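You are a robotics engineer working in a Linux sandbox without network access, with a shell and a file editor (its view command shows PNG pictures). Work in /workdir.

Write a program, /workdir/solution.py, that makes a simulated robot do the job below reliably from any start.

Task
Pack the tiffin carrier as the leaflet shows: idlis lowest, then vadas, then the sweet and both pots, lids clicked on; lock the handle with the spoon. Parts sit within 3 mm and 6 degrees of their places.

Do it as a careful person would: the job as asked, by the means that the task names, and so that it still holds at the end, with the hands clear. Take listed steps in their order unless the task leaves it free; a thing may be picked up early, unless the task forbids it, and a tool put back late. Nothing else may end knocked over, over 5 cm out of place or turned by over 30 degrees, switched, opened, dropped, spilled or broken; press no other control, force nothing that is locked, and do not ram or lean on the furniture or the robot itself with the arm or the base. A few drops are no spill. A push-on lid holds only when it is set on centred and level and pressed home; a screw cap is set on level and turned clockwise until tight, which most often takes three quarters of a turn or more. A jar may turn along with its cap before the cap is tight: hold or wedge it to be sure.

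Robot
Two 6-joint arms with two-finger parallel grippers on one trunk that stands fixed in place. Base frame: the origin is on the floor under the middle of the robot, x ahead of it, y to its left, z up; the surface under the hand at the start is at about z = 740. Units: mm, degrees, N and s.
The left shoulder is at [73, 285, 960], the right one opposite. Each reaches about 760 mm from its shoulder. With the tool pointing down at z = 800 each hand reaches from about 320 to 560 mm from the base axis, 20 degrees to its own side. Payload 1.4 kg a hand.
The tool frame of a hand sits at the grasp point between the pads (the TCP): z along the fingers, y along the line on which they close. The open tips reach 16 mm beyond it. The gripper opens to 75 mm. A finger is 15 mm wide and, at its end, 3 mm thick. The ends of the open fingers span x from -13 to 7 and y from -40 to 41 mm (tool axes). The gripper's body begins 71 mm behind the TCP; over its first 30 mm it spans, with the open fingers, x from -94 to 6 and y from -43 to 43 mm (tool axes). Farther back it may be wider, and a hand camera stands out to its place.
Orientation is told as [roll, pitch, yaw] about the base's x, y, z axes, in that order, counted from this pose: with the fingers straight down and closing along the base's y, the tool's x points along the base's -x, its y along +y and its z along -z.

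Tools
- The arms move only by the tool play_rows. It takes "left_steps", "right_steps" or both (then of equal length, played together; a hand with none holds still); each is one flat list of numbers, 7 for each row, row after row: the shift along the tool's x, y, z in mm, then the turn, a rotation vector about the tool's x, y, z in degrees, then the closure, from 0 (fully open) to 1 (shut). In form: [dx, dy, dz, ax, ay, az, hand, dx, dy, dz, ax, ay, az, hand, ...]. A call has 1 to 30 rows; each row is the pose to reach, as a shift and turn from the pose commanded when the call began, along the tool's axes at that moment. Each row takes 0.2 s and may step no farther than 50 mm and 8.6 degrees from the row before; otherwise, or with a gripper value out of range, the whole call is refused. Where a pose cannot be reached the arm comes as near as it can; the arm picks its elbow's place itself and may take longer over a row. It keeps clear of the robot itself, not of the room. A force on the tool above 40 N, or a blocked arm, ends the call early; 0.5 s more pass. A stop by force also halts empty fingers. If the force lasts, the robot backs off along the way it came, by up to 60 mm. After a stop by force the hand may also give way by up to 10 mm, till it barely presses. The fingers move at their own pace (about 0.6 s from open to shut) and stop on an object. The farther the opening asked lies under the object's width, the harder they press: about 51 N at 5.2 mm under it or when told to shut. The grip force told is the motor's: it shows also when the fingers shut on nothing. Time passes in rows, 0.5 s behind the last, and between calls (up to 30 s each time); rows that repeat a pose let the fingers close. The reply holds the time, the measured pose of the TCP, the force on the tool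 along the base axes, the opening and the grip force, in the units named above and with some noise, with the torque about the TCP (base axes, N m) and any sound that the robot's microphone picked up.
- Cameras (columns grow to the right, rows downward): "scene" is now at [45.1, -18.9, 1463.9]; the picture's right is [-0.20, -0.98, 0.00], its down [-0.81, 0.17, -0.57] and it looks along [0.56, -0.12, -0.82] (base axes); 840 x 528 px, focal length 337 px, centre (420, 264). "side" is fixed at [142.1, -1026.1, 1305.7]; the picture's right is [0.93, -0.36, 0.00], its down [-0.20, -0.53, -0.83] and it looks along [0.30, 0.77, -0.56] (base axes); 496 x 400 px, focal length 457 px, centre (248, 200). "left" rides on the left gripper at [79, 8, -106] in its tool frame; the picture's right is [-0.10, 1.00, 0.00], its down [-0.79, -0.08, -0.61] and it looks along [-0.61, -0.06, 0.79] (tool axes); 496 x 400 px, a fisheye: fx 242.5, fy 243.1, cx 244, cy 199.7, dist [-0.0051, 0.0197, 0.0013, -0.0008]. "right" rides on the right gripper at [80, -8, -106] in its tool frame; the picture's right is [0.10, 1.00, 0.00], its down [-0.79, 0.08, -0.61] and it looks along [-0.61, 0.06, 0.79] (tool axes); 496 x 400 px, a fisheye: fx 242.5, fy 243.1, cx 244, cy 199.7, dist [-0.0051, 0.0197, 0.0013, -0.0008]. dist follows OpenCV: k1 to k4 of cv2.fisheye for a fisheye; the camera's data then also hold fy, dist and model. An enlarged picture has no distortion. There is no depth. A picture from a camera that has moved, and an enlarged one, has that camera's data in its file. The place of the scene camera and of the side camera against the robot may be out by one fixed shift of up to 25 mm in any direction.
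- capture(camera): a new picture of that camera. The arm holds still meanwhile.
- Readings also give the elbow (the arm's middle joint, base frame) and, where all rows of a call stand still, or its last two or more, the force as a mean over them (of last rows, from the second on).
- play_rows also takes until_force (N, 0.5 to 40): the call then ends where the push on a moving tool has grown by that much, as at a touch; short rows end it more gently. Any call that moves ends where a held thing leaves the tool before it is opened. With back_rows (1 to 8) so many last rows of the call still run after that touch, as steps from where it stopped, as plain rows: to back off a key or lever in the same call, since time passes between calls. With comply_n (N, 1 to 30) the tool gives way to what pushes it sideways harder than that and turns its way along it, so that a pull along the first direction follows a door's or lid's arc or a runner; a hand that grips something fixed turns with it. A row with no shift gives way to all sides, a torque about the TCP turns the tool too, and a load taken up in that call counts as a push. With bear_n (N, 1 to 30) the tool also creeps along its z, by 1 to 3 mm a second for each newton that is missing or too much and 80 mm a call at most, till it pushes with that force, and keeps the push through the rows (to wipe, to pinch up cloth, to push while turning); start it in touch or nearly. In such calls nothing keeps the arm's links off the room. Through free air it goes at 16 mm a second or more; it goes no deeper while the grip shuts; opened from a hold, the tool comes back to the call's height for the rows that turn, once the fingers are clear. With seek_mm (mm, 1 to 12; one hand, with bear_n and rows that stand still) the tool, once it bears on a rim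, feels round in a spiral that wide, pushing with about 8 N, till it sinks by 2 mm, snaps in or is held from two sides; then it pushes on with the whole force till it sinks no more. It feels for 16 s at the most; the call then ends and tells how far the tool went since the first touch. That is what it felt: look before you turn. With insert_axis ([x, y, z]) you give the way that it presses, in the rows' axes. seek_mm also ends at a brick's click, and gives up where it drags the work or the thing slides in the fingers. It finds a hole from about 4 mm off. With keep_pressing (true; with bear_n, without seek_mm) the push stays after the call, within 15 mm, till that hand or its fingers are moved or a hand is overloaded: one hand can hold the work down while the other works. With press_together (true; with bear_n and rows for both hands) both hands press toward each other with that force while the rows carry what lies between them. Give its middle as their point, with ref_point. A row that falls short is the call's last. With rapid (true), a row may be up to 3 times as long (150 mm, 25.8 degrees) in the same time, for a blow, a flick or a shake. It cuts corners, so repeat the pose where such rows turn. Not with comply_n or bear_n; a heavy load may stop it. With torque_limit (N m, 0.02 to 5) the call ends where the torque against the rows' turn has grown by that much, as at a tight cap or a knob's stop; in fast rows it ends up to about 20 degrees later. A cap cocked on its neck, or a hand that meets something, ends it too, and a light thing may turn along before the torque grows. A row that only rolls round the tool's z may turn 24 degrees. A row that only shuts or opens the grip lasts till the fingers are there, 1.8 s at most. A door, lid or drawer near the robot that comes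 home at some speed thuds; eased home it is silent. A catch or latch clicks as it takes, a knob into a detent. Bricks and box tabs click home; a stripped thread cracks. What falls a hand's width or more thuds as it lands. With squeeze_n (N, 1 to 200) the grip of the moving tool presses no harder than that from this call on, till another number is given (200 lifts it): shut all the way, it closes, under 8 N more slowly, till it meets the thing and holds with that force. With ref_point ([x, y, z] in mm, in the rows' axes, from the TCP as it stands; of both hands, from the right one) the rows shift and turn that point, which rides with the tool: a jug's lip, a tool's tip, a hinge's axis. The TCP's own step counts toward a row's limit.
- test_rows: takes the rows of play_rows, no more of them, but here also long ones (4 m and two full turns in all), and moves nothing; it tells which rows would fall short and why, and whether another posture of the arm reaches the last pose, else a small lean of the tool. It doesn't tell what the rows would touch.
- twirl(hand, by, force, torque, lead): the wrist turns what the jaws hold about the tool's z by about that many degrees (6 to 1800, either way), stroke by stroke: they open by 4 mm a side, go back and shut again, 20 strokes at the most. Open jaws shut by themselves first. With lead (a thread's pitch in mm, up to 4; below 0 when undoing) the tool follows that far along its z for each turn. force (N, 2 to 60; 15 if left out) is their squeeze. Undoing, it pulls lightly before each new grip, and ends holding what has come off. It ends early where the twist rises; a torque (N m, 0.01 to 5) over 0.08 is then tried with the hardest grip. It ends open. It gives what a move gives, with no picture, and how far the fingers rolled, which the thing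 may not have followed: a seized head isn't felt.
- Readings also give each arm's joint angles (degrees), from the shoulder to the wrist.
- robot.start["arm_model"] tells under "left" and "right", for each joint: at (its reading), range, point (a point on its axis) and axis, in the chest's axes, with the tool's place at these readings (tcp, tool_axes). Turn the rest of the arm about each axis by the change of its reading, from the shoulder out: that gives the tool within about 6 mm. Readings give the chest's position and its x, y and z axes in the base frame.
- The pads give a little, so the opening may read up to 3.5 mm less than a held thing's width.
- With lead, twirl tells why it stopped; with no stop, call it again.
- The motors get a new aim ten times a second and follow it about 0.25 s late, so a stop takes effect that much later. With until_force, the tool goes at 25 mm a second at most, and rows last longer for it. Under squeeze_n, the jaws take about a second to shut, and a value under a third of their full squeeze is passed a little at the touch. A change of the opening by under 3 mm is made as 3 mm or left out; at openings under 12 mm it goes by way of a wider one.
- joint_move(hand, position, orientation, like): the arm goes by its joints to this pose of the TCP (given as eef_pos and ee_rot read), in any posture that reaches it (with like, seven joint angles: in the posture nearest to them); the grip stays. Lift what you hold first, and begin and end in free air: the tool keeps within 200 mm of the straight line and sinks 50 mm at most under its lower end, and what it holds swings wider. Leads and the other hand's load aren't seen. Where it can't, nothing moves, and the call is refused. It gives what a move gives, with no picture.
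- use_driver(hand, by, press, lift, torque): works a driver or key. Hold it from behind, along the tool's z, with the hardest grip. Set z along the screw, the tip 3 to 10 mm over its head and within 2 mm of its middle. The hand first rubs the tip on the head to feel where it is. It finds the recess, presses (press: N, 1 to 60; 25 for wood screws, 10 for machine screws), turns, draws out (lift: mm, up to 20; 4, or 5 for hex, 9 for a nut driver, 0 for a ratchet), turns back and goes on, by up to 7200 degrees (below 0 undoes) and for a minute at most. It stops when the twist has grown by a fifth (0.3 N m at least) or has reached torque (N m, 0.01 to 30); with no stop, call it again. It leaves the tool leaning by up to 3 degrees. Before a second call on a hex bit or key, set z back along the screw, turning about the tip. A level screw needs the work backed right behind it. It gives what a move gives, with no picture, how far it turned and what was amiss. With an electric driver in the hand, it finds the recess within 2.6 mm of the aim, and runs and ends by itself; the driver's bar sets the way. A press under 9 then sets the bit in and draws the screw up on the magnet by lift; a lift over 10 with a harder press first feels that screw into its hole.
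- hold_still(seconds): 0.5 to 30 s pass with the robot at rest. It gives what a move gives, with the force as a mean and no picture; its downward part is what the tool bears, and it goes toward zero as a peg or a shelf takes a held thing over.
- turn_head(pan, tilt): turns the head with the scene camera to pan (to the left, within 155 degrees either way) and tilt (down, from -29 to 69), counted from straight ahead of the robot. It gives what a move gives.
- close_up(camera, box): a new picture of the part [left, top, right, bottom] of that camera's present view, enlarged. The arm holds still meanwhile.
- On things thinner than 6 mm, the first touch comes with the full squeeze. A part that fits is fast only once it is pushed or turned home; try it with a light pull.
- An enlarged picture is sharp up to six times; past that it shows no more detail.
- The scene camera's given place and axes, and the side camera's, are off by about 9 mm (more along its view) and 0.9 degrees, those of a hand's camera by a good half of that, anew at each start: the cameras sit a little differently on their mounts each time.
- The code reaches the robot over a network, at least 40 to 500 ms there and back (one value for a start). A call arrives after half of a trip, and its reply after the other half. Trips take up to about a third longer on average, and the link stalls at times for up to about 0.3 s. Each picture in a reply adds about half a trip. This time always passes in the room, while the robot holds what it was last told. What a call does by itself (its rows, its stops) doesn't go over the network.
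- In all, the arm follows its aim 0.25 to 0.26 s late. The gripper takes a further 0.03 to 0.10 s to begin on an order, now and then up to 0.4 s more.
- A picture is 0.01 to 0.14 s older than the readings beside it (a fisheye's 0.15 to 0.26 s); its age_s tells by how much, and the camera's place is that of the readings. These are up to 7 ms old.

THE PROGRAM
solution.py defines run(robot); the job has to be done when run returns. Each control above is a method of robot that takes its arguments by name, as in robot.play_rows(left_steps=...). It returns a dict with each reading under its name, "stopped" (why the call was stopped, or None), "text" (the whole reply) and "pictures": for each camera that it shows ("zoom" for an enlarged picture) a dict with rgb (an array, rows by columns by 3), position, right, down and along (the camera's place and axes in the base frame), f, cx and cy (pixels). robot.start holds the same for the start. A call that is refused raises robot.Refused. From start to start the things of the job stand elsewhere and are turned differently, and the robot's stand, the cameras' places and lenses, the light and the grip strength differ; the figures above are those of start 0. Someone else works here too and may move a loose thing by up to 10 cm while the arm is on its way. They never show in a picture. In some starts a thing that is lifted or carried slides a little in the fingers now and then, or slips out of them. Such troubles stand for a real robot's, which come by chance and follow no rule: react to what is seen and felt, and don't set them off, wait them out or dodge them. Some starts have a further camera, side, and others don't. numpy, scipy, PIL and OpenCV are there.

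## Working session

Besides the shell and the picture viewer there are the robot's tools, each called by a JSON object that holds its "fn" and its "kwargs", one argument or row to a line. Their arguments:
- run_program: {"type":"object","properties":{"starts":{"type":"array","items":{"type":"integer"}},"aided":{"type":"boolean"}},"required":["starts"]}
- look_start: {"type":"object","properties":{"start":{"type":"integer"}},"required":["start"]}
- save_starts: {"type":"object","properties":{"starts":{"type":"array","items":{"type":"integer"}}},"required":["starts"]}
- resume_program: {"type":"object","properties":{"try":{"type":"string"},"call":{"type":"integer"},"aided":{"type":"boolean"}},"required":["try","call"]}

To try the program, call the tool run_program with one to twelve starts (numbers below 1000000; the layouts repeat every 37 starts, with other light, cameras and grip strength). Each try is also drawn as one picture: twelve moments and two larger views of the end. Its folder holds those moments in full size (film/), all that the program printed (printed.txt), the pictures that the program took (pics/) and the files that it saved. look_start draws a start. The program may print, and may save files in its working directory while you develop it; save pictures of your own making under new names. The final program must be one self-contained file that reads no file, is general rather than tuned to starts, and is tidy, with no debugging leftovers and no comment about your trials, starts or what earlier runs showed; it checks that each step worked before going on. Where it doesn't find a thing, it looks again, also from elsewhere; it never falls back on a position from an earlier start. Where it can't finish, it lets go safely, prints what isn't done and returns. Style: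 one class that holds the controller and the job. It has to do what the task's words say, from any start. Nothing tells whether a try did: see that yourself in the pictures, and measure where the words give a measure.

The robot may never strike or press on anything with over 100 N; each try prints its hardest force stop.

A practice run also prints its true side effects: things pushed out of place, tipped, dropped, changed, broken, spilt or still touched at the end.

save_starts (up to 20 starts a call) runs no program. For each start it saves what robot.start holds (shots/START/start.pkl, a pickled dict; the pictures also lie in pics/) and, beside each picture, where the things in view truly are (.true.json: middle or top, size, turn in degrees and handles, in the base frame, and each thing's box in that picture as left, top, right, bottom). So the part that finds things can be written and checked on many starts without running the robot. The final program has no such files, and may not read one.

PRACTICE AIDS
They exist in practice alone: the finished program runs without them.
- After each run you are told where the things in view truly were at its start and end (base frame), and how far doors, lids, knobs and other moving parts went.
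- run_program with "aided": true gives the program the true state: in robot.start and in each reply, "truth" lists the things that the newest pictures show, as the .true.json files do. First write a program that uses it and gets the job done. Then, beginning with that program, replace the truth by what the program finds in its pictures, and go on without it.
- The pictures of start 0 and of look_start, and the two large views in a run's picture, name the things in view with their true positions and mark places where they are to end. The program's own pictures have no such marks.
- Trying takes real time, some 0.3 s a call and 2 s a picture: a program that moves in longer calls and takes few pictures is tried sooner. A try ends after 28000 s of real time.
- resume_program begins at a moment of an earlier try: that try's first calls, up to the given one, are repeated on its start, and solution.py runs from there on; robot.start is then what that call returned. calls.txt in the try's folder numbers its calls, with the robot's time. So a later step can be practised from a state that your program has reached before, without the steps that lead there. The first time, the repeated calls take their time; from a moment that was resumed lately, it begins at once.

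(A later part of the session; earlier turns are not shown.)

{"fn": "run_program", "kwargs": {
  "starts": [20,21,22,23]
}}

```text
start 20: the program ran to its end; ended at 2329 s after 1009 calls; force stops 0; side effects: none; picture: runs/041_start20/film.png
truly, at the start (base frame, mm): tiffin frame middle [661.0, -105.0, 833.0], turned -83.0 degrees; tiffin tin middle [660.0, 94.0, 766.0], turned 94.0 degrees; tiffin tin middle [665.0, -290.0, 766.0], turned -157.0 degrees; tiffin tin middle [741.0, 329.0, 766.0], turned -85.0 degrees; idli middle [469.0, 314.0, 755.0], turned -82.0 degrees; vada middle [392.0, 303.0, 754.0], turned -82.0 degrees; idli middle [480.0, 237.0, 755.0], turned -82.0 degrees; vada middle [403.0, 226.0, 754.0], turned -82.0 degrees; idli middle [491.0, 160.0, 755.0], turned -82.0 degrees; vada middle [414.0, 149.0, 754.0], turned -82.0 degrees; chutney pot middle [540.0, -148.0, 755.0], turned -29.0 degrees; chutney pot middle [385.0, -560.0, 755.0], turned 38.0 degrees; laddoo sweet middle [497.0, -34.0, 758.0], turned 98.0 degrees; tiffin lid middle [666.0, -523.0, 752.0], turned 26.0 degrees; carrying handle middle [514.0, -424.0, 765.0], turned -125.0 degrees; tiffin spoon middle [405.0, -373.0, 754.0], turned -90.0 degrees
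truly, at the end (base frame, mm): tiffin frame middle [389.0, -82.0, 833.0], turned -117.0 degrees; tiffin tin middle [390.0, -81.0, 770.0], turned 63.0 degrees; tiffin tin middle [389.0, -82.0, 816.0], turned -117.0 degrees; tiffin tin middle [389.0, -82.0, 862.0], turned -117.0 degrees; idli middle [416.0, -95.0, 761.0], turned -110.0 degrees; vada middle [414.0, -95.0, 806.0], turned -129.0 degrees; idli middle [364.0, -97.0, 761.0], turned -126.0 degrees; vada middle [364.0, -98.0, 806.0], turned -121.0 degrees; idli middle [390.0, -51.0, 761.0], turned -62.0 degrees; vada middle [386.0, -52.0, 806.0], turned -68.0 degrees; chutney pot middle [389.0, -51.0, 857.0], turned 45.0 degrees; chutney pot middle [366.0, -97.0, 857.0], turned 115.0 degrees; laddoo sweet middle [415.0, -96.0, 860.0], turned -177.0 degrees; tiffin lid middle [390.0, -81.0, 894.0], turned 70.0 degrees; carrying handle middle [389.0, -82.0, 931.0], turned -117.0 degrees; tiffin spoon middle [381.0, -98.0, 912.0], turned -117.0 degrees
The tiffin carrier is packed and locked.

start 21: the program ran to its end; ended at 2737 s after 1288 calls; force stops 0; side effects: none; picture: runs/041_start21/film.png
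truly, at the start (base frame, mm): tiffin frame middle [549.0, -268.0, 833.0], turned -158.0 degrees; tiffin tin middle [555.0, -21.0, 766.0], turned 143.0 degrees; tiffin tin middle [368.0, -196.0, 766.0], turned -20.0 degrees; tiffin tin middle [628.0, 203.0, 766.0], turned -8.0 degrees; idli middle [355.0, 190.0, 755.0], turned -100.0 degrees; vada middle [278.0, 204.0, 754.0], turned -100.0 degrees; idli middle [341.0, 113.0, 755.0], turned -100.0 degrees; vada middle [265.0, 127.0, 754.0], turned -100.0 degrees; idli middle [327.0, 36.0, 755.0], turned -100.0 degrees; vada middle [251.0, 50.0, 754.0], turned -100.0 degrees; chutney pot middle [239.0, -232.0, 755.0], turned 113.0 degrees; chutney pot middle [567.0, -446.0, 755.0], turned -135.0 degrees; laddoo sweet middle [225.0, -119.0, 758.0], turned -20.0 degrees; tiffin lid middle [582.0, -574.0, 752.0], turned 106.0 degrees; carrying handle middle [339.0, -405.0, 765.0], turned 97.0 degrees; tiffin spoon middle [297.0, -592.0, 754.0], turned -94.0 degrees
truly, at the end (base frame, mm): tiffin frame middle [471.0, -60.0, 833.0], turned -129.0 degrees; tiffin tin middle [472.0, -60.0, 816.0], turned -129.0 degrees; tiffin tin middle [473.0, -59.0, 770.0], turned 51.0 degrees; tiffin tin middle [472.0, -59.0, 862.0], turned -129.0 degrees; idli middle [494.0, -79.0, 761.0], turned -120.0 degrees; vada middle [495.0, -80.0, 806.0], turned -70.0 degrees; idli middle [444.0, -71.0, 761.0], turned -95.0 degrees; vada middle [443.0, -70.0, 806.0], turned -16.0 degrees; idli middle [476.0, -29.0, 761.0], turned -69.0 degrees; vada middle [476.0, -30.0, 806.0], turned -95.0 degrees; chutney pot middle [479.0, -29.0, 857.0], turned 131.0 degrees; chutney pot middle [443.0, -70.0, 857.0], turned -152.0 degrees; laddoo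 sweet middle [496.0, -79.0, 860.0], turned 104.0 degrees; tiffin lid middle [473.0, -60.0, 894.0], turned 167.0 degrees; carrying handle middle [472.0, -60.0, 931.0], turned -129.0 degrees; tiffin spoon middle [461.0, -74.0, 912.0], turned -129.0 degrees
the first pot: the pot slipped out of the fingers
The tiffin carrier is packed and locked.

start 22: the program ran to its end; ended at 1886 s after 827 calls; force stops 0; side effects: none; picture: runs/041_start22/film.png
truly, at the start (base frame, mm): tiffin frame middle [445.0, -203.0, 833.0], turned -174.0 degrees; tiffin tin middle [555.0, -60.0, 766.0], turned 0.0 degrees; tiffin tin middle [491.0, -450.0, 766.0], turned -28.0 degrees; tiffin tin middle [505.0, 175.0, 766.0], turned -166.0 degrees; idli middle [336.0, 230.0, 755.0], turned -93.0 degrees; vada middle [258.0, 234.0, 754.0], turned -93.0 degrees; idli middle [332.0, 152.0, 755.0], turned -93.0 degrees; vada middle [254.0, 156.0, 754.0], turned -93.0 degrees; idli middle [328.0, 74.0, 755.0], turned -93.0 degrees; vada middle [250.0, 78.0, 754.0], turned -93.0 degrees; chutney pot middle [218.0, -247.0, 755.0], turned 14.0 degrees; chutney pot middle [571.0, -208.0, 755.0], turned -84.0 degrees; laddoo sweet middle [432.0, -83.0, 758.0], turned 163.0 degrees; tiffin lid middle [481.0, -675.0, 752.0], turned 34.0 degrees; carrying handle middle [332.0, -596.0, 765.0], turned 63.0 degrees; tiffin spoon middle [230.0, -561.0, 754.0], turned -83.0 degrees
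truly, at the end (base frame, mm): tiffin frame middle [417.0, -99.0, 833.0], turned -125.0 degrees; tiffin tin middle [417.0, -100.0, 770.0], turned 55.0 degrees; tiffin tin middle [417.0, -100.0, 862.0], turned 55.0 degrees; tiffin tin middle [417.0, -101.0, 816.0], turned 55.0 degrees; idli middle [441.0, -117.0, 761.0], turned -50.0 degrees; vada middle [442.0, -119.0, 806.0], turned -44.0 degrees; idli middle [390.0, -111.0, 761.0], turned -109.0 degrees; vada middle [389.0, -113.0, 806.0], turned -77.0 degrees; idli middle [420.0, -69.0, 761.0], turned -83.0 degrees; vada middle [419.0, -70.0, 806.0], turned -43.0 degrees; chutney pot middle [218.0, -247.0, 755.0], turned 14.0 degrees; chutney pot middle [420.0, -71.0, 857.0], turned -10.0 degrees; laddoo sweet middle [440.0, -118.0, 860.0], turned 168.0 degrees; tiffin lid middle [481.0, -675.0, 752.0], turned 34.0 degrees; carrying handle middle [332.0, -596.0, 765.0], turned 63.0 degrees; tiffin spoon middle [230.0, -561.0, 754.0], turned -83.0 degrees
the second pot: something is in the way of the fingers at the pot
the second pot: something is in the way of the fingers at the pot
the second pot: the pot is out of reach
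the second pot: the pot is out of reach
the second pot: the pot is out of reach
Not done: the second pot, the first pot's lid, the second pot's lid, the carrier's lid, the handle, threading the spoon, pushing the spoon home, clearing the hands

start 23: the program ran to its end; ended at 2646 s after 1195 calls; force stops 0; side effects: none; picture: runs/041_start23/film.png
truly, at the start (base frame, mm): tiffin frame middle [658.0, -101.0, 833.0], turned -124.0 degrees; tiffin tin middle [629.0, 74.0, 766.0], turned -10.0 degrees; tiffin tin middle [631.0, -268.0, 766.0], turned 0.0 degrees; tiffin tin middle [743.0, 280.0, 766.0], turned 82.0 degrees; idli middle [475.0, 276.0, 755.0], turned -93.0 degrees; vada middle [397.0, 280.0, 754.0], turned -93.0 degrees; idli middle [471.0, 198.0, 755.0], turned -93.0 degrees; vada middle [393.0, 203.0, 754.0], turned -93.0 degrees; idli middle [467.0, 121.0, 755.0], turned -93.0 degrees; vada middle [389.0, 125.0, 754.0], turned -93.0 degrees; chutney pot middle [363.0, -259.0, 755.0], turned 2.0 degrees; chutney pot middle [544.0, -558.0, 755.0], turned 34.0 degrees; laddoo sweet middle [420.0, -181.0, 758.0], turned 161.0 degrees; tiffin lid middle [761.0, -511.0, 752.0], turned -179.0 degrees; carrying handle middle [499.0, -416.0, 765.0], turned 120.0 degrees; tiffin spoon middle [357.0, -460.0, 754.0], turned -88.0 degrees
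truly, at the end (base frame, mm): tiffin frame middle [420.0, -65.0, 833.0], turned -120.0 degrees; tiffin tin middle [421.0, -65.0, 770.0], turned 60.0 degrees; tiffin tin middle [421.0, -64.0, 816.0], turned 60.0 degrees; tiffin tin middle [421.0, -65.0, 862.0], turned 60.0 degrees; idli middle [448.0, -81.0, 761.0], turned -145.0 degrees; vada middle [445.0, -80.0, 806.0], turned -126.0 degrees; idli middle [395.0, -79.0, 761.0], turned -120.0 degrees; vada middle [394.0, -79.0, 806.0], turned -116.0 degrees; idli middle [419.0, -35.0, 761.0], turned -82.0 degrees; vada middle [418.0, -33.0, 806.0], turned -66.0 degrees; chutney pot middle [421.0, -35.0, 857.0], turned 81.0 degrees; chutney pot middle [395.0, -79.0, 857.0], turned 95.0 degrees; laddoo sweet middle [446.0, -80.0, 860.0], turned 50.0 degrees; tiffin lid middle [421.0, -65.0, 894.0], turned -102.0 degrees; carrying handle middle [421.0, -65.0, 931.0], turned -120.0 degrees; tiffin spoon middle [411.0, -79.0, 915.0], turned -121.0 degrees
the second idli: the idli does not lie in the tin as it should
the handle: the handle slipped out of the fingers
threading the spoon: the spoon slipped out of the fingers
The tiffin carrier is packed and locked.
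```

```bash
cd /workdir && ls runs/041_start22 && ls runs/041_start22/pics | wc -l && ls runs/041_start22/pics | tail -20 && tail -30 runs/041_start22/calls.txt
```

```text
calls.txt
film
film.png
pics
printed.txt
solution.py
562
882_zoom.json
882_zoom.png
883_zoom.json
883_zoom.png
884_zoom.json
884_zoom.png
885_zoom.json
885_zoom.png
886_zoom.json
886_zoom.png
887_zoom.json
887_zoom.png
888_zoom.json
888_zoom.png
889_zoom.json
889_zoom.png
890_zoom.json
890_zoom.png
891_zoom.json
891_zoom.png
798 1858.2 s close_up
799 1858.8 s close_up
800 1862.5 s close_up
801 1863.0 s close_up
802 1863.8 s capture
803 1865.6 s close_up
804 1866.1 s close_up
805 1866.7 s close_up
806 1868.2 s close_up
807 1868.7 s close_up
808 1869.4 s close_up
809 1870.0 s close_up
810 1870.7 s close_up
811 1871.3 s close_up
812 1871.9 s close_up
813 1872.4 s close_up
814 1876.3 s close_up
815 1876.8 s close_up
816 1877.6 s capture
817 1879.2 s close_up
818 1879.7 s close_up
819 1880.3 s close_up
820 1881.6 s close_up
821 1882.1 s close_up
822 1882.8 s close_up
823 1883.4 s close_up
824 1884.0 s close_up
825 1884.5 s close_up
826 1885.1 s close_up
827 1885.7 s close_up
```

View /workdir/runs/041_start22/film.png

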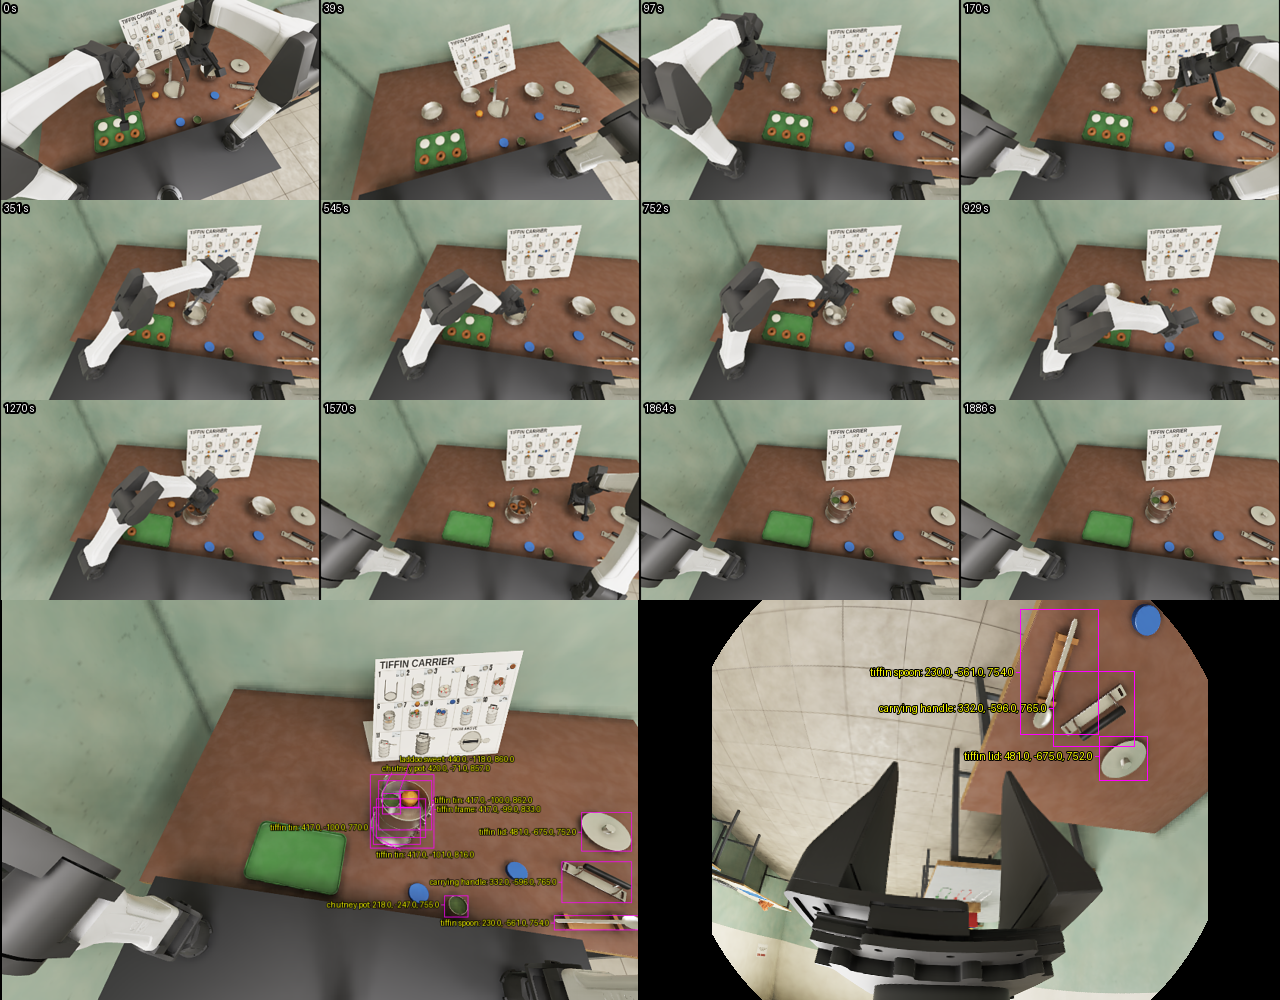

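View /workdir/runs/041_start23/film.png

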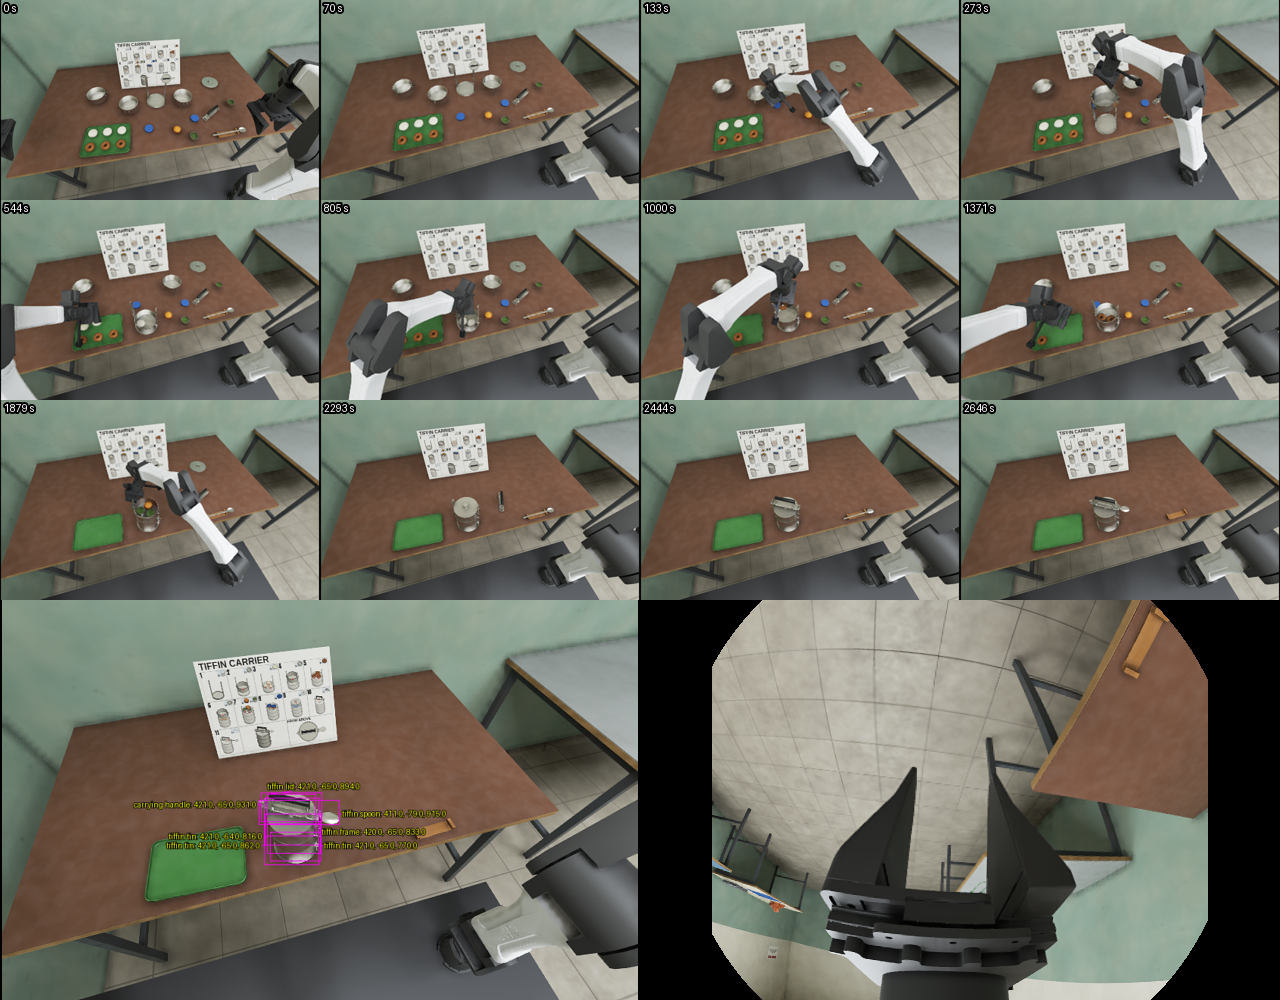

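```bash
cd /workdir && ls runs/041_start23/film; ls runs/041_start23/pics | tail -40 | tr '\n' ' '; tail -80 runs/041_start23/calls.txt | tr '\n' ';'; cat dev/see.py
```

```text
00_0s.png
01_70s.png
02_133s.png
03_273s.png
04_544s.png
05_805s.png
06_1000s.png
07_1371s.png
08_1879s.png
09_2293s.png
10_2444s.png
11_2646s.png
895_zoom.json 895_zoom.png 904_zoom.json 904_zoom.png 910_zoom.json 910_zoom.png 925_zoom.json 925_zoom.png 933_zoom.json 933_zoom.png 935_zoom.json 935_zoom.png 939_zoom.json 939_zoom.png 948_zoom.json 948_zoom.png 951_zoom.json 951_zoom.png 953_zoom.json 953_zoom.png 957_zoom.json 957_zoom.png 959_zoom.json 959_zoom.png 961_zoom.json 961_zoom.png 964_zoom.json 964_zoom.png 971_zoom.json 971_zoom.png 976_zoom.json 976_zoom.png 982_zoom.json 982_zoom.png 985_zoom.json 985_zoom.png 987_zoom.json 987_zoom.png 991_zoom.json 991_zoom.png 1116 2489.0 s play_rows;1117 2491.1 s play_rows;1118 2491.4 s close_up;1119 2492.7 s play_rows;1120 2497.7 s play_rows;1121 2502.5 s play_rows;1122 2503.6 s play_rows;1123 2503.8 s close_up;1124 2506.6 s play_rows;1125 2509.0 s play_rows;1126 2509.2 s close_up;1127 2512.5 s play_rows;1128 2514.8 s play_rows;1129 2517.2 s play_rows;1130 2519.1 s play_rows;1131 2521.1 s play_rows;1132 2521.3 s close_up;1133 2526.5 s play_rows;1134 2530.3 s play_rows;1135 2535.4 s play_rows;1136 2539.1 s play_rows;1137 2540.5 s play_rows;1138 2542.8 s play_rows;1139 2545.2 s play_rows;1140 2547.5 s play_rows;1141 2547.7 s close_up;1142 2548.2 s close_up;1143 2550.7 s play_rows;1144 2552.1 s play_rows;1145 2552.3 s close_up;1146 2552.7 s close_up;1147 2555.3 s play_rows;1148 2557.6 s play_rows;1149 2559.9 s play_rows;1150 2561.3 s play_rows;1151 2561.5 s close_up;1152 2562.0 s close_up;1153 2564.6 s play_rows;1154 2566.2 s play_rows;1155 2568.5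 s play_rows;1156 2568.8 s close_up;1157 2569.2 s close_up;1158 2572.9 s play_rows;1159 2575.3 s play_rows;1160 2575.6 s close_up;1161 2576.1 s close_up;1162 2578.6 s play_rows;1163 2581.0 s play_rows;1164 2582.5 s play_rows;1165 2584.9 s play_rows;1166 2585.1 s close_up;1167 2585.5 s close_up;1168 2588.1 s play_rows;1169 2590.4 s play_rows;1170 2591.8 s play_rows;1171 2594.1 s play_rows;1172 2594.3 s close_up;1173 2594.9 s close_up;1174 2597.4 s play_rows;1175 2598.8 s play_rows;1176 2601.0 s play_rows;1177 2601.2 s close_up;1178 2601.8 s close_up;1179 2603.4 s play_rows;1180 2606.3 s play_rows;1181 2608.6 s play_rows;1182 2611.0 s play_rows;1183 2614.5 s play_rows;1184 2616.9 s play_rows;1185 2619.0 s play_rows;1186 2622.8 s play_rows;1187 2625.1 s play_rows;1188 2626.4 s play_rows;1189 2627.8 s play_rows;1190 2628.0 s close_up;1191 2628.6 s close_up;1192 2633.7 s play_rows;1193 2637.0 s play_rows;1194 2641.9 s play_rows;1195 2645.6 s play_rows;import sys,glob,os
from PIL import Image,ImageDraw
d=sorted(glob.glob(f'/workdir/runs/{sys.argv[1]}*'))[0]; ns=[]
have=sorted(int(os.path.basename(f)[:-4]) for f in glob.glob(d+'/dbg/*.jpg'))
cols=4; sc=1.
for a in sys.argv[2:]:
    if a[0]=='c': cols=int(a[1:])
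    elif a[0]=='s': sc=float(a[1:])
    elif '-' in a: lo,hi=map(int,a.split('-')); ns+=[n for n in have if lo<=n<=hi]
    else: ns.append(int(a))
ims=[Image.open(f'{d}/dbg/{n}.jpg') for n in ns]
ims=[i.resize((int(i.width*sc),int(i.height*sc)),Image.LANCZOS) for i in ims]
w=max(i.width for i in ims);h=max(i.height for i in ims);cols=min(cols,len(ims))
M=Image.new('RGB',(w*cols,h*((len(ims)+cols-1)//cols)))
for k,(n,i) in enumerate(zip(ns,ims)):
    ImageDraw.Draw(i).text((3,3),str(n),fill=(255,255,0)); M.paste(i,((k%cols)*w,(k//cols)*h))
M.save('/tmp/m.png'); print(ns)
```

```bash
cd /workdir && cat src/j_job.py
```

```text
    # ------------------------------------------------------------ the job: frame and tins

    def choose(self, kind):
        """The thing that the present step is about: the nearest one of its kind, and the same on a new attempt."""
        if self.current is None:
            self.current = min(self.loose(kind), key=lambda thing: np.linalg.norm(thing.position - self.frame.position))
        return self.current

    def in_way(self, spaces):
        """How far each thing is from being in the way of the work at the frame's place."""
        (centre, radius), (side, side_radius) = self.keep_free()
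        return {thing: min(space(centre)[0] - radius, space(side)[0] - side_radius if thing.shape.height > 26 else self.FREE)
                for thing, space in spaces.items()}

    def spaces(self):
        return {thing: self.view.space([thing], edge=False) for thing in self.things if thing is not self.frame}

    def choose_frame_place(self):
        """Where both arms can work on the frame, with few things in the way."""
        duties = [("left", grip(BACK + [0, 0, height], (2, 13), 90, 30)) for height in (20, 130)]
        duties += [("right", grip(np.array([20, -53, 262]), (-8, -7), 200, 30))]
        duties += [("right", grip(FRONT_RIGHT + [0, 0, 160], (0, 10), 150, 12))]
        duties += [("right", grip(np.array([x, 0, SPOON_SEAT]), (4, 14), 180, 38)) for x in (75, 230)]
        spaces, edge, options = self.spaces(), self.view.space([]), []
        for x, y, yaw in product(range(330, 521, 10), range(-190, 111, 10), (-12, 0, 12, 24, 34)):
            spot = self.frame_place = pose((x, y, TABLE), yaw=heading([x, y] - SHOULDER["left"][:2]) - 90 + yaw)
            margin = min(joint_margin(self.joints(hand, spot @ T)) for hand, T in duties)
            if margin < 0 or edge(spot[:3, 3])[0] < 80:
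                continue
            gaps = self.in_way(spaces)
            in_way = [thing for thing, gap in gaps.items() if gap < 12]
            tight = min([gaps[thing] for thing in in_way if not thing.shape.grips] + [12])
            spoon_room = self.clearance("right", spot @ duties[-1][1], 14, np.zeros((0, 3)))
            if tight > 1 and spoon_room > 8 and not any(thing.kind == "leaflet" for thing in in_way):
                room = min(gap for gap in gaps.values() if gap >= 12)
                options.append((0.7 * min(margin, 24) + 2 * min(margin, 5) + 0.2 * min(room, 40) + 0.5 * min(spoon_room, 20)
                                + 0.7 * tight - sum(30 if thing.kind in CAKES else 5 for thing in in_way) - 0.1 * abs(yaw), spot))
        if not options:
            raise Trouble("no place for the frame within reach of both arms")
        self.frame_place = max(options, key=lambda option: option[0])[1]

    def set_up_frame(self):
        self.choose_frame_place()
        spot = self.frame_place
        for _ in range(10):
            gaps = self.in_way(self.spaces())
            thing = min((thing for thing in gaps if thing.shape.grips), key=gaps.get)
            if gaps[thing] < 9:
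                self.move_aside(thing)
                continue
            hand, turned = self.fetch(self.frame, lambda: spot, 30)
            self.put_on_table(hand, spot @ turned)
            if self.frame_is_set_up():
                return
        raise Trouble("could not set the frame in its place")

    def frame_is_set_up(self):
        """Counts the empty frame's axes like those of its place; returns whether it stands there."""
        if self.frame.pose[:3, 0] @ self.frame_place[:3, 0] < 0:
            self.world.rename(self.frame, pose(yaw=180))
        return strayed(self.frame.pose, self.frame_place) < 10

    def approach(self, hand, goal, watch):
        """Travels toward a pose, and looks before it would enter a tight place."""
        self.travel(hand, goal(), enter=False)
        if self.miss(hand, goal()) > 18:
            watch()

    def lower(self, hand, place, stages, watch):
        """Leads a load toward its place in stages, lining it up anew at each; returns False if it is held up.

        A stage is how far from the place it lies, along the frame's axes, and how closely it has to be met.
        After the first there is no room for large corrections.
        """
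        for i, (offset, within) in enumerate(stages):
            goal = lambda: shifted(self.tool_for(hand, place()), self.frame.pose[:3, :3] @ offset)
            if self.miss(hand, goal()) > 5 and not self.feel(hand, goal()):
                return False
            for _ in range(3):
                self.world.loosen(self.held[hand], [0.3] * 6)
                watch()
                miss = self.miss(hand, goal())
                if i and miss > 8:
                    return False
                self.reach(hand, goal(), within, step=3)
                if miss < within + 2:
                    break
        return True

    def insert(self, hand, place, stages, watch):
        """Leads a load through its stages, anew from above if it is held up."""
        load = self.held[hand]
        for _ in range(3):
            if self.lower(hand, place, stages, watch):
                return
            self.lift_clear(hand)
            self.nudged()
            self.world.loosen(load, [2] * 6)
            self.look_at_load(hand)
            poses = [shifted(self.tool_for(hand, place()), self.frame.pose[:3, :3] @ offset) for offset, _ in stages]
            if self.room_along(hand, poses + [self.tool_for(hand, place())], self.arms[hand].gap, self.things_skin()) < 1:
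                break
        raise Trouble(f"the {load.kind} does not go to its place")

    def seat(self, hand, place, depth=5.0, trims=0):
        """Sets the load down from just above its place, and trims so many times what it then lies beside that."""
        goal = self.tool_for(hand, place)
        command = raised(goal, -depth)
        for _ in range(1 + trims):
            self.glide(hand, command, step=1.5)
            short = (goal[:3, 3] - self.arms[hand].position) * [1, 1, 0]
            self.note("seat", self.arms[hand].position - goal[:3, 3])
            if np.linalg.norm(short) < 0.6:
                break
            command = shifted(command, np.clip(short, -2, 2))

    def nudged(self):
        """Allows for the frame having slid a little under a touch."""
        self.world.loosen(self.frame, [1.2, 1.2, 0, 0, 0, 0.8])

    def watcher(self, cameras, things, centre, half, marks=1):
        """A function that measures things from these cameras round a point of the frame.

        The first so many things are the marks, of which one must be seen.
        """
        def watch():
            seen = [thing for camera in cameras for thing in self.look(camera, things, moved(self.frame.pose, centre), half)]
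            if not any(thing in seen for thing in things[:marks]):
                raise Trouble(f"the {things[0].kind} is not where it was")
        return watch

    def leave_on_frame(self, hand, turned, rise, extra):
        """Lets go of a part of the carrier, which from now on goes with the frame."""
        thing = self.held[hand]
        self.release(hand, rise, extra)
        self.world.attach(thing, self.frame)
        self.world.rename(thing, turned)
        self.world.loosen(thing, [1, 1, 2, 1.5, 1.5, 1])
        self.nudged()

    def confirm_seat(self, hand, thing, seen, height):
        """Checks that a part was seen lying level in the middle of the frame at this height."""
        off = to_vector(pose(-height * UP) @ thing.local)
        self.note(thing.kind, "off", off)
        if thing not in seen:
            self.fallen = hand, thing
        if thing not in seen or (np.abs(off[:3]) > [4, 4, 2.8]).any() or lean(thing.local) > 2.5:
            raise Trouble(f"the {thing.kind} is not seated")
        self.rest_on(thing, self.frame, height)

    def stack_tin(self, level):
        if not self.tins and not self.frame_is_set_up():
            self.set_up_frame()
        tin, frame = self.choose("tin"), self.frame
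        floor = BASE_FLOOR + level * TIN_PITCH
        over = UPRIGHT_TOP - floor
        upright_grips = [grip for grip in tin.shape.grips if lean(grip) > 147]
        hand, turned = self.fetch(tin, lambda: raised(frame.pose, floor), over + 20, grips=upright_grips)
        place = lambda: raised(frame.pose, floor) @ turned
        aside = 32 * np.sign((turned @ inverse(tin.local))[1, 3])

        def watch():
            if frame not in self.look(hand, [tin, frame] + self.tins[-1:], moved(tin.pose, 10 * UP), 105) and \
                    tin.position[2] > TABLE + UPRIGHT_TOP and not self.look_at("scene", frame):
                raise Trouble("the frame is not where it was")

        # The tin's lower edge goes down beside the uprights' tops, where it cannot catch on them.
        stages = [((0, aside, over + 16), 2), ((0, aside, over - 16), 2), ((0, 0, over - 16), 1.5), ((0, 0, 10), 1.2)]
        self.travel(hand, self.tool_for(hand, frame.pose @ pose((0, aside, floor + over + 18)) @ turned))
        self.insert(hand, place, stages, watch)
        self.seat(hand, place())
        self.leave_on_frame(hand, turned, 50, 14)
        self.confirm_seat(hand, tin, self.inspect(hand, tin, [frame]), floor)
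        self.disregarded |= set(self.contents() if self.tins else ())
        self.tins.append(tin)

    def inspect(self, hand, top, others, wanted=None):
        """Looks down on the topmost part and on other things, from a second place too if the wanted one is not found.

        Returns those that were found.
        """
        centre = moved(top.pose, 0.5 * top.shape.height * UP)
        azimuth, seen = heading(centre - SHOULDER[hand]), []
        for swings, tilts, least in (((0,), (6, 16, 26), 0.42), ((-50, 50), (14, 24), 0.34)):
            ways = [aimed(azimuth + swing, tilt)[:, 2] for swing, tilt in product(swings, tilts)]
            self.travel(hand, self.viewpoint(hand, centre, ways, (180, 220, 260)))
            seen += self.look(hand, [top] + others, centre, 85, least)
            if (wanted or top) in seen:
                break
        return seen

    # ------------------------------------------------------------ the job: what goes into the tins

    def contents(self):
        return [thing for thing in self.things if thing.parent is self.tins[-1]]

    @staticmethod
    def hands_for(piece):
        return ["left"] if piece.kind in CAKES else HANDS

    def way_to_shift(self, piece, move):
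        """The grip with most room in which a piece can be moved by a little within its tin, or None."""
        points, best, best_value = self.things_skin([piece], piece.position), None, -self.FREE
        for way, S in product(self.all_ways(piece.shape.grips, self.hands_for(piece)), turns_of(piece.shape)):
            T, cost = piece.pose @ S @ way.grip, 0.03 * abs(lean(way.grip) - 160)
            poses = [raised(shifted(T, share * move), rise) for rise in (0, 20, 45) for share in (0, 1)]
            room = min(self.room_along(way.hand, poses, self.opening(piece), points, floor=max(best_value + cost, 1)), 8)
            if room > max(best_value + cost, 1):
                best, best_value = SimpleNamespace(**vars(way), symmetry=S), room - cost
        self.note("shift", piece.kind, move, best_value)
        return best

    def set_in(self, thing, support, spot):
        """Sets a thing down in the topmost tin, at a spot of that tin or of a pot in it; returns the hand.

        One that lies in the tin near its spot is only just lifted.
        """
        tin = self.tins[-1]
        over, move = tin.position[2] + TIN_HEIGHT - moved(support.pose, spot)[2], moved(support.pose, spot) - thing.position
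        way = self.way_to_shift(thing, move) if thing.parent is support and np.linalg.norm(move) < 8 else None
        only_shift = way is not None and self.grasp(thing, way)
        if only_shift:
            hand, turned = way.hand, pose(yaw=heading((inverse(tin.pose) @ thing.pose)[:, 0]))
        else:
            hand, turned = self.fetch(thing, lambda: support.pose @ pose(spot), over + 15, self.hands_for(thing))
        place = lambda: support.pose @ pose(spot) @ turned
        watch = self.watcher([hand], [tin, thing] + self.contents(), tin.local[:3, 3] + 45 * UP, 85)
        if only_shift:
            self.glide(hand, raised(self.arms[hand].pose, 8), step=2)
            self.world.loosen(thing, [0.5] * 6)
            watch()
        else:
            # A thing whose place is close to the wall passes the rim a little farther in.
            outward = moved(inverse(self.frame.pose), place()[:3, 3]) * [1, 1, 0]
            inward = -unit(outward) * np.clip(np.linalg.norm(outward) + thing.shape.width / 2 - 50, 0, 3.2)
            self.approach(hand, lambda: raised(self.tool_for(hand, place()), over + 10), watch)
            self.insert(hand, place, [(inward + (over + 10) * UP, 1.3), (inward + 18 * UP, 1.3)], watch)
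        self.reach(hand, raised(self.tool_for(hand, place()), 7), 0.7, step=3)
        self.seat(hand, place(), 3.5, trims=2)
        self.release(hand, over + 8, 4.5)
        self.world.attach(thing, tin)
        self.world.loosen(thing, [1.5, 1.5, 2, 3, 3, 1])
        if support is tin:
            self.rest_on(thing, tin, TIN_FLOOR)
        self.nudged()
        return hand

    def check_tin(self, hand, thing):
        """Measures all that lies in the topmost tin; this thing must be among it."""
        for piece in self.contents():
            self.world.loosen(piece, [1, 1, 0, 0, 0, 0])
        others = [thing] + [piece for piece in self.contents() if piece is not thing]
        if thing not in self.inspect(hand, self.tins[-1], others, thing):
            self.fallen = hand, thing
            raise Trouble(f"the {thing.kind} does not lie in the tin as it should")

    def fork(self, cake, way, R, lift):
        """The pose in which both fingertips touch a cake, and by how many degrees the way lies within their V."""
        tips, across, rings = FORK @ R.T, np.cross(UP, way), cake.shape.bodies[0][0][::40]
        rise = lift - tips[..., 2].min()
        radii = np.interp(tips[..., 2] + rise, rings[:, 2], rings[:, 0], right=0)
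        offsets = np.arange(-16, 16.1, 0.25)
        chords = radii ** 2 - (tips @ across - offsets[:, None, None]) ** 2
        ahead = np.where(chords > 0, tips @ way + np.sqrt(np.abs(chords)), -self.FREE).max(2)
        i = 2 + np.abs(ahead[2:-2, 0] - ahead[2:-2, 1]).argmin()
        slopes = np.arctan(ahead[i + 2] - ahead[i - 2]) / DEG
        T = pose(cake.position - ahead[i].max() * way - offsets[i] * across + rise * UP, R)
        return T, min(slopes.max(), -slopes.min())

    def plan_push(self, cake, aim):
        """The stroke that brings a cake nearest to its aim with room for the hand: way, tool axes and height."""
        points, best = self.things_skin([cake], cake.position), (-20.0, None)
        for off in (0, 12, -12, 25, -25, 40, -40, 55, -55):
            way, length = along(heading(aim) + off), np.linalg.norm(aim) * np.cos(off * DEG)
< truncated lines 276-438 >
... = spot, spot * [0.025, 0.025, 0] * (first is None)
        first = spot - self.allowances[piece] if first is None else np.array(first)
        self.check_tin("left" if piece.parent is tin else self.set_in(piece, tin, first), piece)
        self.tidy_tin(piece, 1.5 if kind in CAKES and spot[1] < 0 else 1.8)

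    def press(self, cap):
        """Presses a pot's lid straight down with the shut fingers, till it snaps or the push is too hard."""
        hand, touch = self.touch_top(cap, np.zeros(3))
        arm, command = self.arms[hand], raised(touch, -3)
        self.glide(hand, command, step=1.5)
        start, rest = arm.position, np.array(self.reply[hand + "_wrist_force"]) * [0.5, 0.5, 0]
        for deeper in [8] * 4 + [5] * 22:
            force = self.reply[hand + "_wrist_force"] - rest
            self.note("press", arm.position - touch[:3, 3], command[:3, 3] - touch[:3, 3], force)
            if self.snapped or force[2] > 31:
                break
            command = shifted(command, np.r_[np.clip(0.6 * (force + start - arm.position)[:2], -3, 3), -deeper])
            self.play(hand, [command] * 2)
        self.lift_off(hand, command)
        self.world.loosen(cap, [1.5, 1.5, 3, 2, 2, 0])
        return hand

    def cap_pot(self, spot):
        """Sets a lid on the pot at this spot and presses it home; from then on the two are one piece."""
        cap, tin = self.choose("cap"), self.tins[-1]
        pot = min((thing for thing in self.things if thing.kind == "pot"),
                  key=lambda pot: np.linalg.norm(pot.position - moved(tin.pose, spot)))
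        for _ in range(3):
            if pot.parent is cap:
                break
            self.snapped = False
            self.check_tin(self.set_in(cap, pot, (CAP_SEAT + 2) * UP), cap)
            self.note("cap on pot", to_vector(inverse(pot.pose) @ cap.pose))
            hand = self.press(cap)
            if self.snapped:
                self.world.rename(cap, pose(-CAP_SEAT * UP))
                self.rest_on(cap, tin, TIN_FLOOR)
                self.world.put(pot, pose(), np.full(6, 0.1), cap)
                self.disregarded.add(pot)
                cap.shape, self.homes[cap], self.allowances[cap] = CLOSED_POT, self.homes[pot], spot * [0.025, 0.025, 0]
            self.check_tin(hand, cap)
        if pot.parent is not cap:
            raise Trouble("a pot's lid does not click on")
        self.tidy_tin(cap, 2.1)

    # ------------------------------------------------------------ the job: closing the carrier

    def put_lid(self):
        """The lid only just fits between the uprights: it goes down beside them and slides in."""
        lid, frame = self.choose("lid"), self.frame
        over = UPRIGHT_TOP - LID_SEAT
        hand, turned = self.fetch(lid, lambda: raised(frame.pose, LID_SEAT), over + 15)
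        place = lambda: raised(frame.pose, LID_SEAT) @ turned
        aside = 30 * np.sign(moved(inverse(frame.pose), SHOULDER[hand])[1])
        watch = self.watcher([hand, "scene"], [frame, self.tins[-1], lid], (LID_SEAT + 25) * UP, 100, marks=2)
        self.travel(hand, self.tool_for(hand, frame.pose @ pose((0, aside, UPRIGHT_TOP + 15)) @ turned))
        self.insert(hand, place, [((0, aside, over + 12), 1.5), ((0, aside, 18), 1.0), ((0, 0, 14), 0.7)], watch)
        self.seat(hand, place())
        self.leave_on_frame(hand, pose(), 45, 12)
        self.confirm_seat(hand, lid, self.inspect(hand, lid, [frame]), LID_SEAT)
        self.disregarded |= set(self.contents())

    def watch_from_side(self, busy):
        """Sets the left camera where it sees the near upright's top from the side, clear of the right hand's poses."""
        centre = moved(self.frame.pose, [UPRIGHT_X - 15, 0, SPOON_SEAT])
        ways = [self.frame.pose[:3, :3] @ aimed(yaw, tilt)[:, 2] for yaw in (90, 75) for tilt in (52, 62)]
        avoid = np.vstack([moved(T, GRIPPER_SKIN) for T in busy])
        self.travel("left", self.viewpoint("left", centre, ways, (200, 240, 280), avoid))

    def wiggle_down(self, hand, touch):
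        """Works the handle's slots over the uprights' tops, which they meet at this pose; returns whether it sank."""
        across = self.frame.pose[:3, 0]
        for swings in ([0, 0, 0], [2, -2, 3, -3, 4, -4, 0]):
            self.play(hand, [raised(shifted(touch, swing * across), -min(2 + 2.5 * i, 7)) for i, swing in enumerate(swings)])
            self.note("wiggle", self.arms[hand].position - touch[:3, 3], self.reply[hand + "_wrist_force"])
            if self.arms[hand].position[2] < touch[2, 3] - 4.5:
                return True
        return False

    def put_handle(self):
        handle, frame = self.choose("handle"), self.frame
        over = UPRIGHT_TOP - HANDLE_SEAT
        hand, turned = self.fetch(handle, lambda: raised(frame.pose, HANDLE_SEAT), over + 15, ("right",))
        place = lambda: raised(frame.pose, HANDLE_SEAT) @ turned
        self.travel(hand, raised(self.tool_for(hand, place()), over + 15))
        self.watch_from_side([self.tool_for(hand, place())])
        watch = self.watcher([hand, "left"], [frame, handle], [20, 0, UPRIGHT_TOP - 10], 100)
        for _ in range(4):
            self.insert(hand, place, [((over + 10) * UP, 1.2), ((over + 3) * UP, 0.5)], watch)
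            if self.wiggle_down(hand, raised(self.tool_for(hand, place()), over)):
                break
            self.lift_clear(hand)
            self.nudged()
            self.world.loosen(handle, [2] * 6)
        else:
            raise Trouble("the handle does not go over the uprights")
        self.insert(hand, place, [(7 * UP, 1.5)], watch)
        self.seat(hand, place())
        self.leave_on_frame(hand, turned, 40, 14)
        centre = moved(frame.pose, HANDLE_SEAT * UP)
        seen = self.look("left", [frame, handle], centre, 100) + self.look(hand, [frame, handle])
        self.confirm_seat(hand, handle, seen, HANDLE_SEAT)

    def spoon_at(self, tip, rise=0.0):
        """The spoon's pose on its way through the uprights, by the place of its tip along the frame."""
        return self.frame.pose @ pose((tip + SPOON_TIP, 0, SPOON_SEAT + rise), yaw=180)

    def lead_spoon(self, hand, spoon):
        """Leads the spoon's tip from stop to stop, each just before or just behind something that it has to pass."""
        for tip, rise in ((UPRIGHT_X + 16, 3), (UPRIGHT_X + 5, 1.2), (UPRIGHT_X - 8, 1.2), (34, 1), (-34, 1),
                          (-UPRIGHT_X + 7, 1), (-UPRIGHT_X - 7, 1)):
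            middle = [(tip + UPRIGHT_X) / 2 + 15, 0, SPOON_SEAT - 10]
            watch = self.watcher(["left", "scene"], [self.frame, spoon], middle, 125)
            if not self.lower(hand, partial(self.spoon_at, tip), [(rise * UP, 0.6)], watch):
                return False
            self.note("spoon", to_vector(inverse(self.spoon_at(tip)) @ spoon.pose))
        return True

    def thread_spoon(self):
        """Takes the spoon by its neck and threads it through both uprights, as far as the fingers let it."""
        spoon, hand = self.choose("spoon"), "right"
        neck = [grip(np.array([SPOON_NECK + 8, 0, 3]), (4.5, 13.5), 0, tilt) for tilt in (34, 38)]
        self.fetch(spoon, lambda: self.spoon_at(UPRIGHT_X + 20), 20, (hand,), neck)
        self.travel(hand, self.tool_for(hand, self.spoon_at(UPRIGHT_X + 22, 8)))
        self.watch_from_side([self.tool_for(hand, self.spoon_at(tip)) for tip in (-70, 0, 80)])
        for _ in range(3):
            if self.lead_spoon(hand, spoon):
                self.leave_on_frame(hand, pose(), 30, 10)
                return
            self.lift_clear(hand)
            self.nudged()
            self.world.loosen(spoon, [2] * 6)
            self.look_at_load(hand)
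        raise Trouble("the spoon does not go through the uprights")

    def push_spoon_home(self):
        spoon, hand = next(thing for thing in self.things if thing.kind == "spoon"), "right"
        bowl = lambda: spoon.pose @ grip(np.array([-75, 0, 4]), (1, 9), 0, 36)
        watch = self.watcher(["left", "scene"], [spoon, self.frame], [40, 0, SPOON_SEAT - 10], 125)
        for _ in range(4):
            self.world.loosen(spoon, [1.5, 0.5, 0.5, 1, 0.5, 0.5])
            watch()
            short = spoon.local[0, 3] - SPOON_HOME
            self.note("spoon", to_vector(inverse(self.spoon_at(SPOON_HOME - SPOON_TIP)) @ spoon.pose))
            if abs(short) < 1.3:
                return
            self.set_gap(hand, 44)
            self.reach(hand, raised(bowl(), 25), 1.5)
            self.reach(hand, bowl(), 0.7, step=4)
            self.set_gap(hand, 0, squeeze_n=12)
            end = shifted(self.arms[hand].pose, -short * self.frame.pose[:3, 0])
            self.reach(hand, end, 0.6, step=1.5)
            self.set_gap(hand, 44)
            self.glide(hand, raised(end, 30))
            self.world.rename(spoon, pose((short, 0, 0)))
            self.nudged()
        raise Trouble("the spoon is not pushed home")

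    # ------------------------------------------------------------ the job as a whole

    def note(self, *words):
        pass

    def get_ready(self):
        for hand in HANDS:
            self.park(hand)
        self.find_all()

    def steps(self):
        """The job in the leaflet's order: what each step is called, and the step."""
        steps = [("finding the parts", self.get_ready),
                 ("checking the hands", lambda: [self.calibrate(hand) for hand in HANDS]),
                 ("the frame", self.set_up_frame)]
        for level, kind in enumerate(CAKES):
            steps += [(f"the tin for the {kind}s", partial(self.stack_tin, level)),
                      (f"the first {kind}", partial(self.put_in, kind, FRONT_LEFT, (-13, 12, TIN_FLOOR))),
                      (f"the second {kind}", partial(self.put_in, kind, FRONT_RIGHT, (14.5, 15.5, TIN_FLOOR))),
                      (f"the third {kind}", partial(self.put_in, kind, BACK))]
        return steps + [
            ("the top tin", partial(self.stack_tin, 2)),
            ("the sweet", partial(self.put_in, "laddoo", BACK)),
            ("the first pot", partial(self.put_in, "pot", FRONT_LEFT)),
            ("the second pot", partial(self.put_in, "pot", FRONT_RIGHT)),
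            ("the first pot's lid", partial(self.cap_pot, FRONT_LEFT)),
            ("the second pot's lid", partial(self.cap_pot, FRONT_RIGHT)),
            ("the carrier's lid", self.put_lid),
            ("the handle", self.put_handle),
            ("threading the spoon", self.thread_spoon),
            ("pushing the spoon home", self.push_spoon_home),
            ("clearing the hands", lambda: [self.park(hand) for hand in HANDS[::-1]])]

    def empty_hand(self, hand):
        """Draws a hand up from where it works and puts its load, if it has one, on a free spot of the table."""
        thing = self.held[hand]
        if self.arms[hand].position[2] < TABLE + 240:
            self.lift_clear(hand)
        if thing is not None:
            self.make_way(hand)
            holding = lambda grip: [SimpleNamespace(hand=hand, grip=grip, take_room=self.FREE)]
            level = self.way_to_table(thing, holding(inverse(thing.local)))
            way = level or self.way_to_table(thing, holding(self.grips[hand]))
            if way is None:
                raise Trouble(f"no free spot for the {thing.kind}")
            place = way.place
            if not level:
                # It has swung round in the fingers too far to be set down level.
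                place = place @ self.grips[hand] @ thing.local
                place = raised(place, max(TABLE + 2 - moved(place, thing.shape.skin)[:, 2].min(), 2))
            self.put_on_table(hand, place)

    def find_in_carrier(self, hand, thing):
        """Looks for a thing on or in the topmost part of the carrier, at each height at which it could lie."""
        top, small = (self.tins or [self.frame])[-1], thing.shape.radius < 50
        heights = {"tin": [TIN_PITCH if self.tins else BASE_FLOOR], "lid": [TIN_PITCH], "spoon": [],
                   "handle": [HANDLE_SEAT - top.local[2, 3]], "cap": [TIN_FLOOR + CAP_SEAT + 2, TIN_FLOOR, TIN_FLOOR + 12]
                   }.get(thing.kind, [TIN_FLOOR, TIN_FLOOR + 20])
        last = inverse(top.pose) @ thing.pose
        for doubt, height in product((1, 5), heights):
            guess = pose(np.r_[last[:2, 3] * small, height], yaw=heading(last[:, 0]))
            self.world.put(thing, guess, [11, 11, doubt, doubt, doubt, 5], top)
            if thing in self.inspect(hand, top, [thing]) and thing.local[2, 3] > min(heights) - 3 and not (small and (
                    np.linalg.norm(thing.local[:2, 3]) + thing.shape.width / 2 > 59
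                    or any(np.linalg.norm(piece.position - thing.position) < 18 for piece in self.contents()
                           if piece is not thing and piece.kind == thing.kind))):
                self.world.attach(thing, top if small else self.frame)
                return True
        return False

    def find_fallen(self):
        """Looks for a thing that got away: in the carrier if it was over that, else on the table."""
        hand, thing = self.fallen
        near = thing is not self.frame and np.linalg.norm((thing.position - self.frame.position)[:2]) < 70
        if not (near and self.find_in_carrier(hand, thing)):
            self.world.attach(thing, None)
            self.find_again(thing)
        self.fallen = None

    def recover(self):
        """Gets both hands empty and clear, and finds out anew where things are."""
        for hand in HANDS:
            self.empty_hand(hand)
        if self.tins:
            self.find_stack()
        if self.fallen:
            self.find_fallen()
        if self.frame:
            self.survey([kind for kind, shape in SHAPES.items() if shape.grips and self.loose(kind)
                         and not (self.tins and kind == "frame")])

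    def attempt(self, name, step):
        """Does a step, anew if it goes wrong; returns whether it is done."""
        self.current, self.tried = None, []
        for tries in range(self.TRIES):
            try:
                if tries:
                    self.recover()
                step()
                return True
            except Exception as trouble:
                print(f"{name}: {trouble}")
        return False

    def give_up(self):
        for hand in HANDS:
            for move in (self.empty_hand, self.park):
                try:
                    move(hand)
                except Exception as trouble:
                    print(f"clearing the {hand} hand: {trouble}")

    def pack(self):
        steps = self.steps()
        for done, (name, step) in enumerate(steps):
            if not self.attempt(name, step):
                self.give_up()
                print("Not done: " + ", ".join(name for name, _ in steps[done:]))
                return
        print("The tiffin carrier is packed and locked.")


def run(robot):
    TiffinPacker(robot).pack()
```

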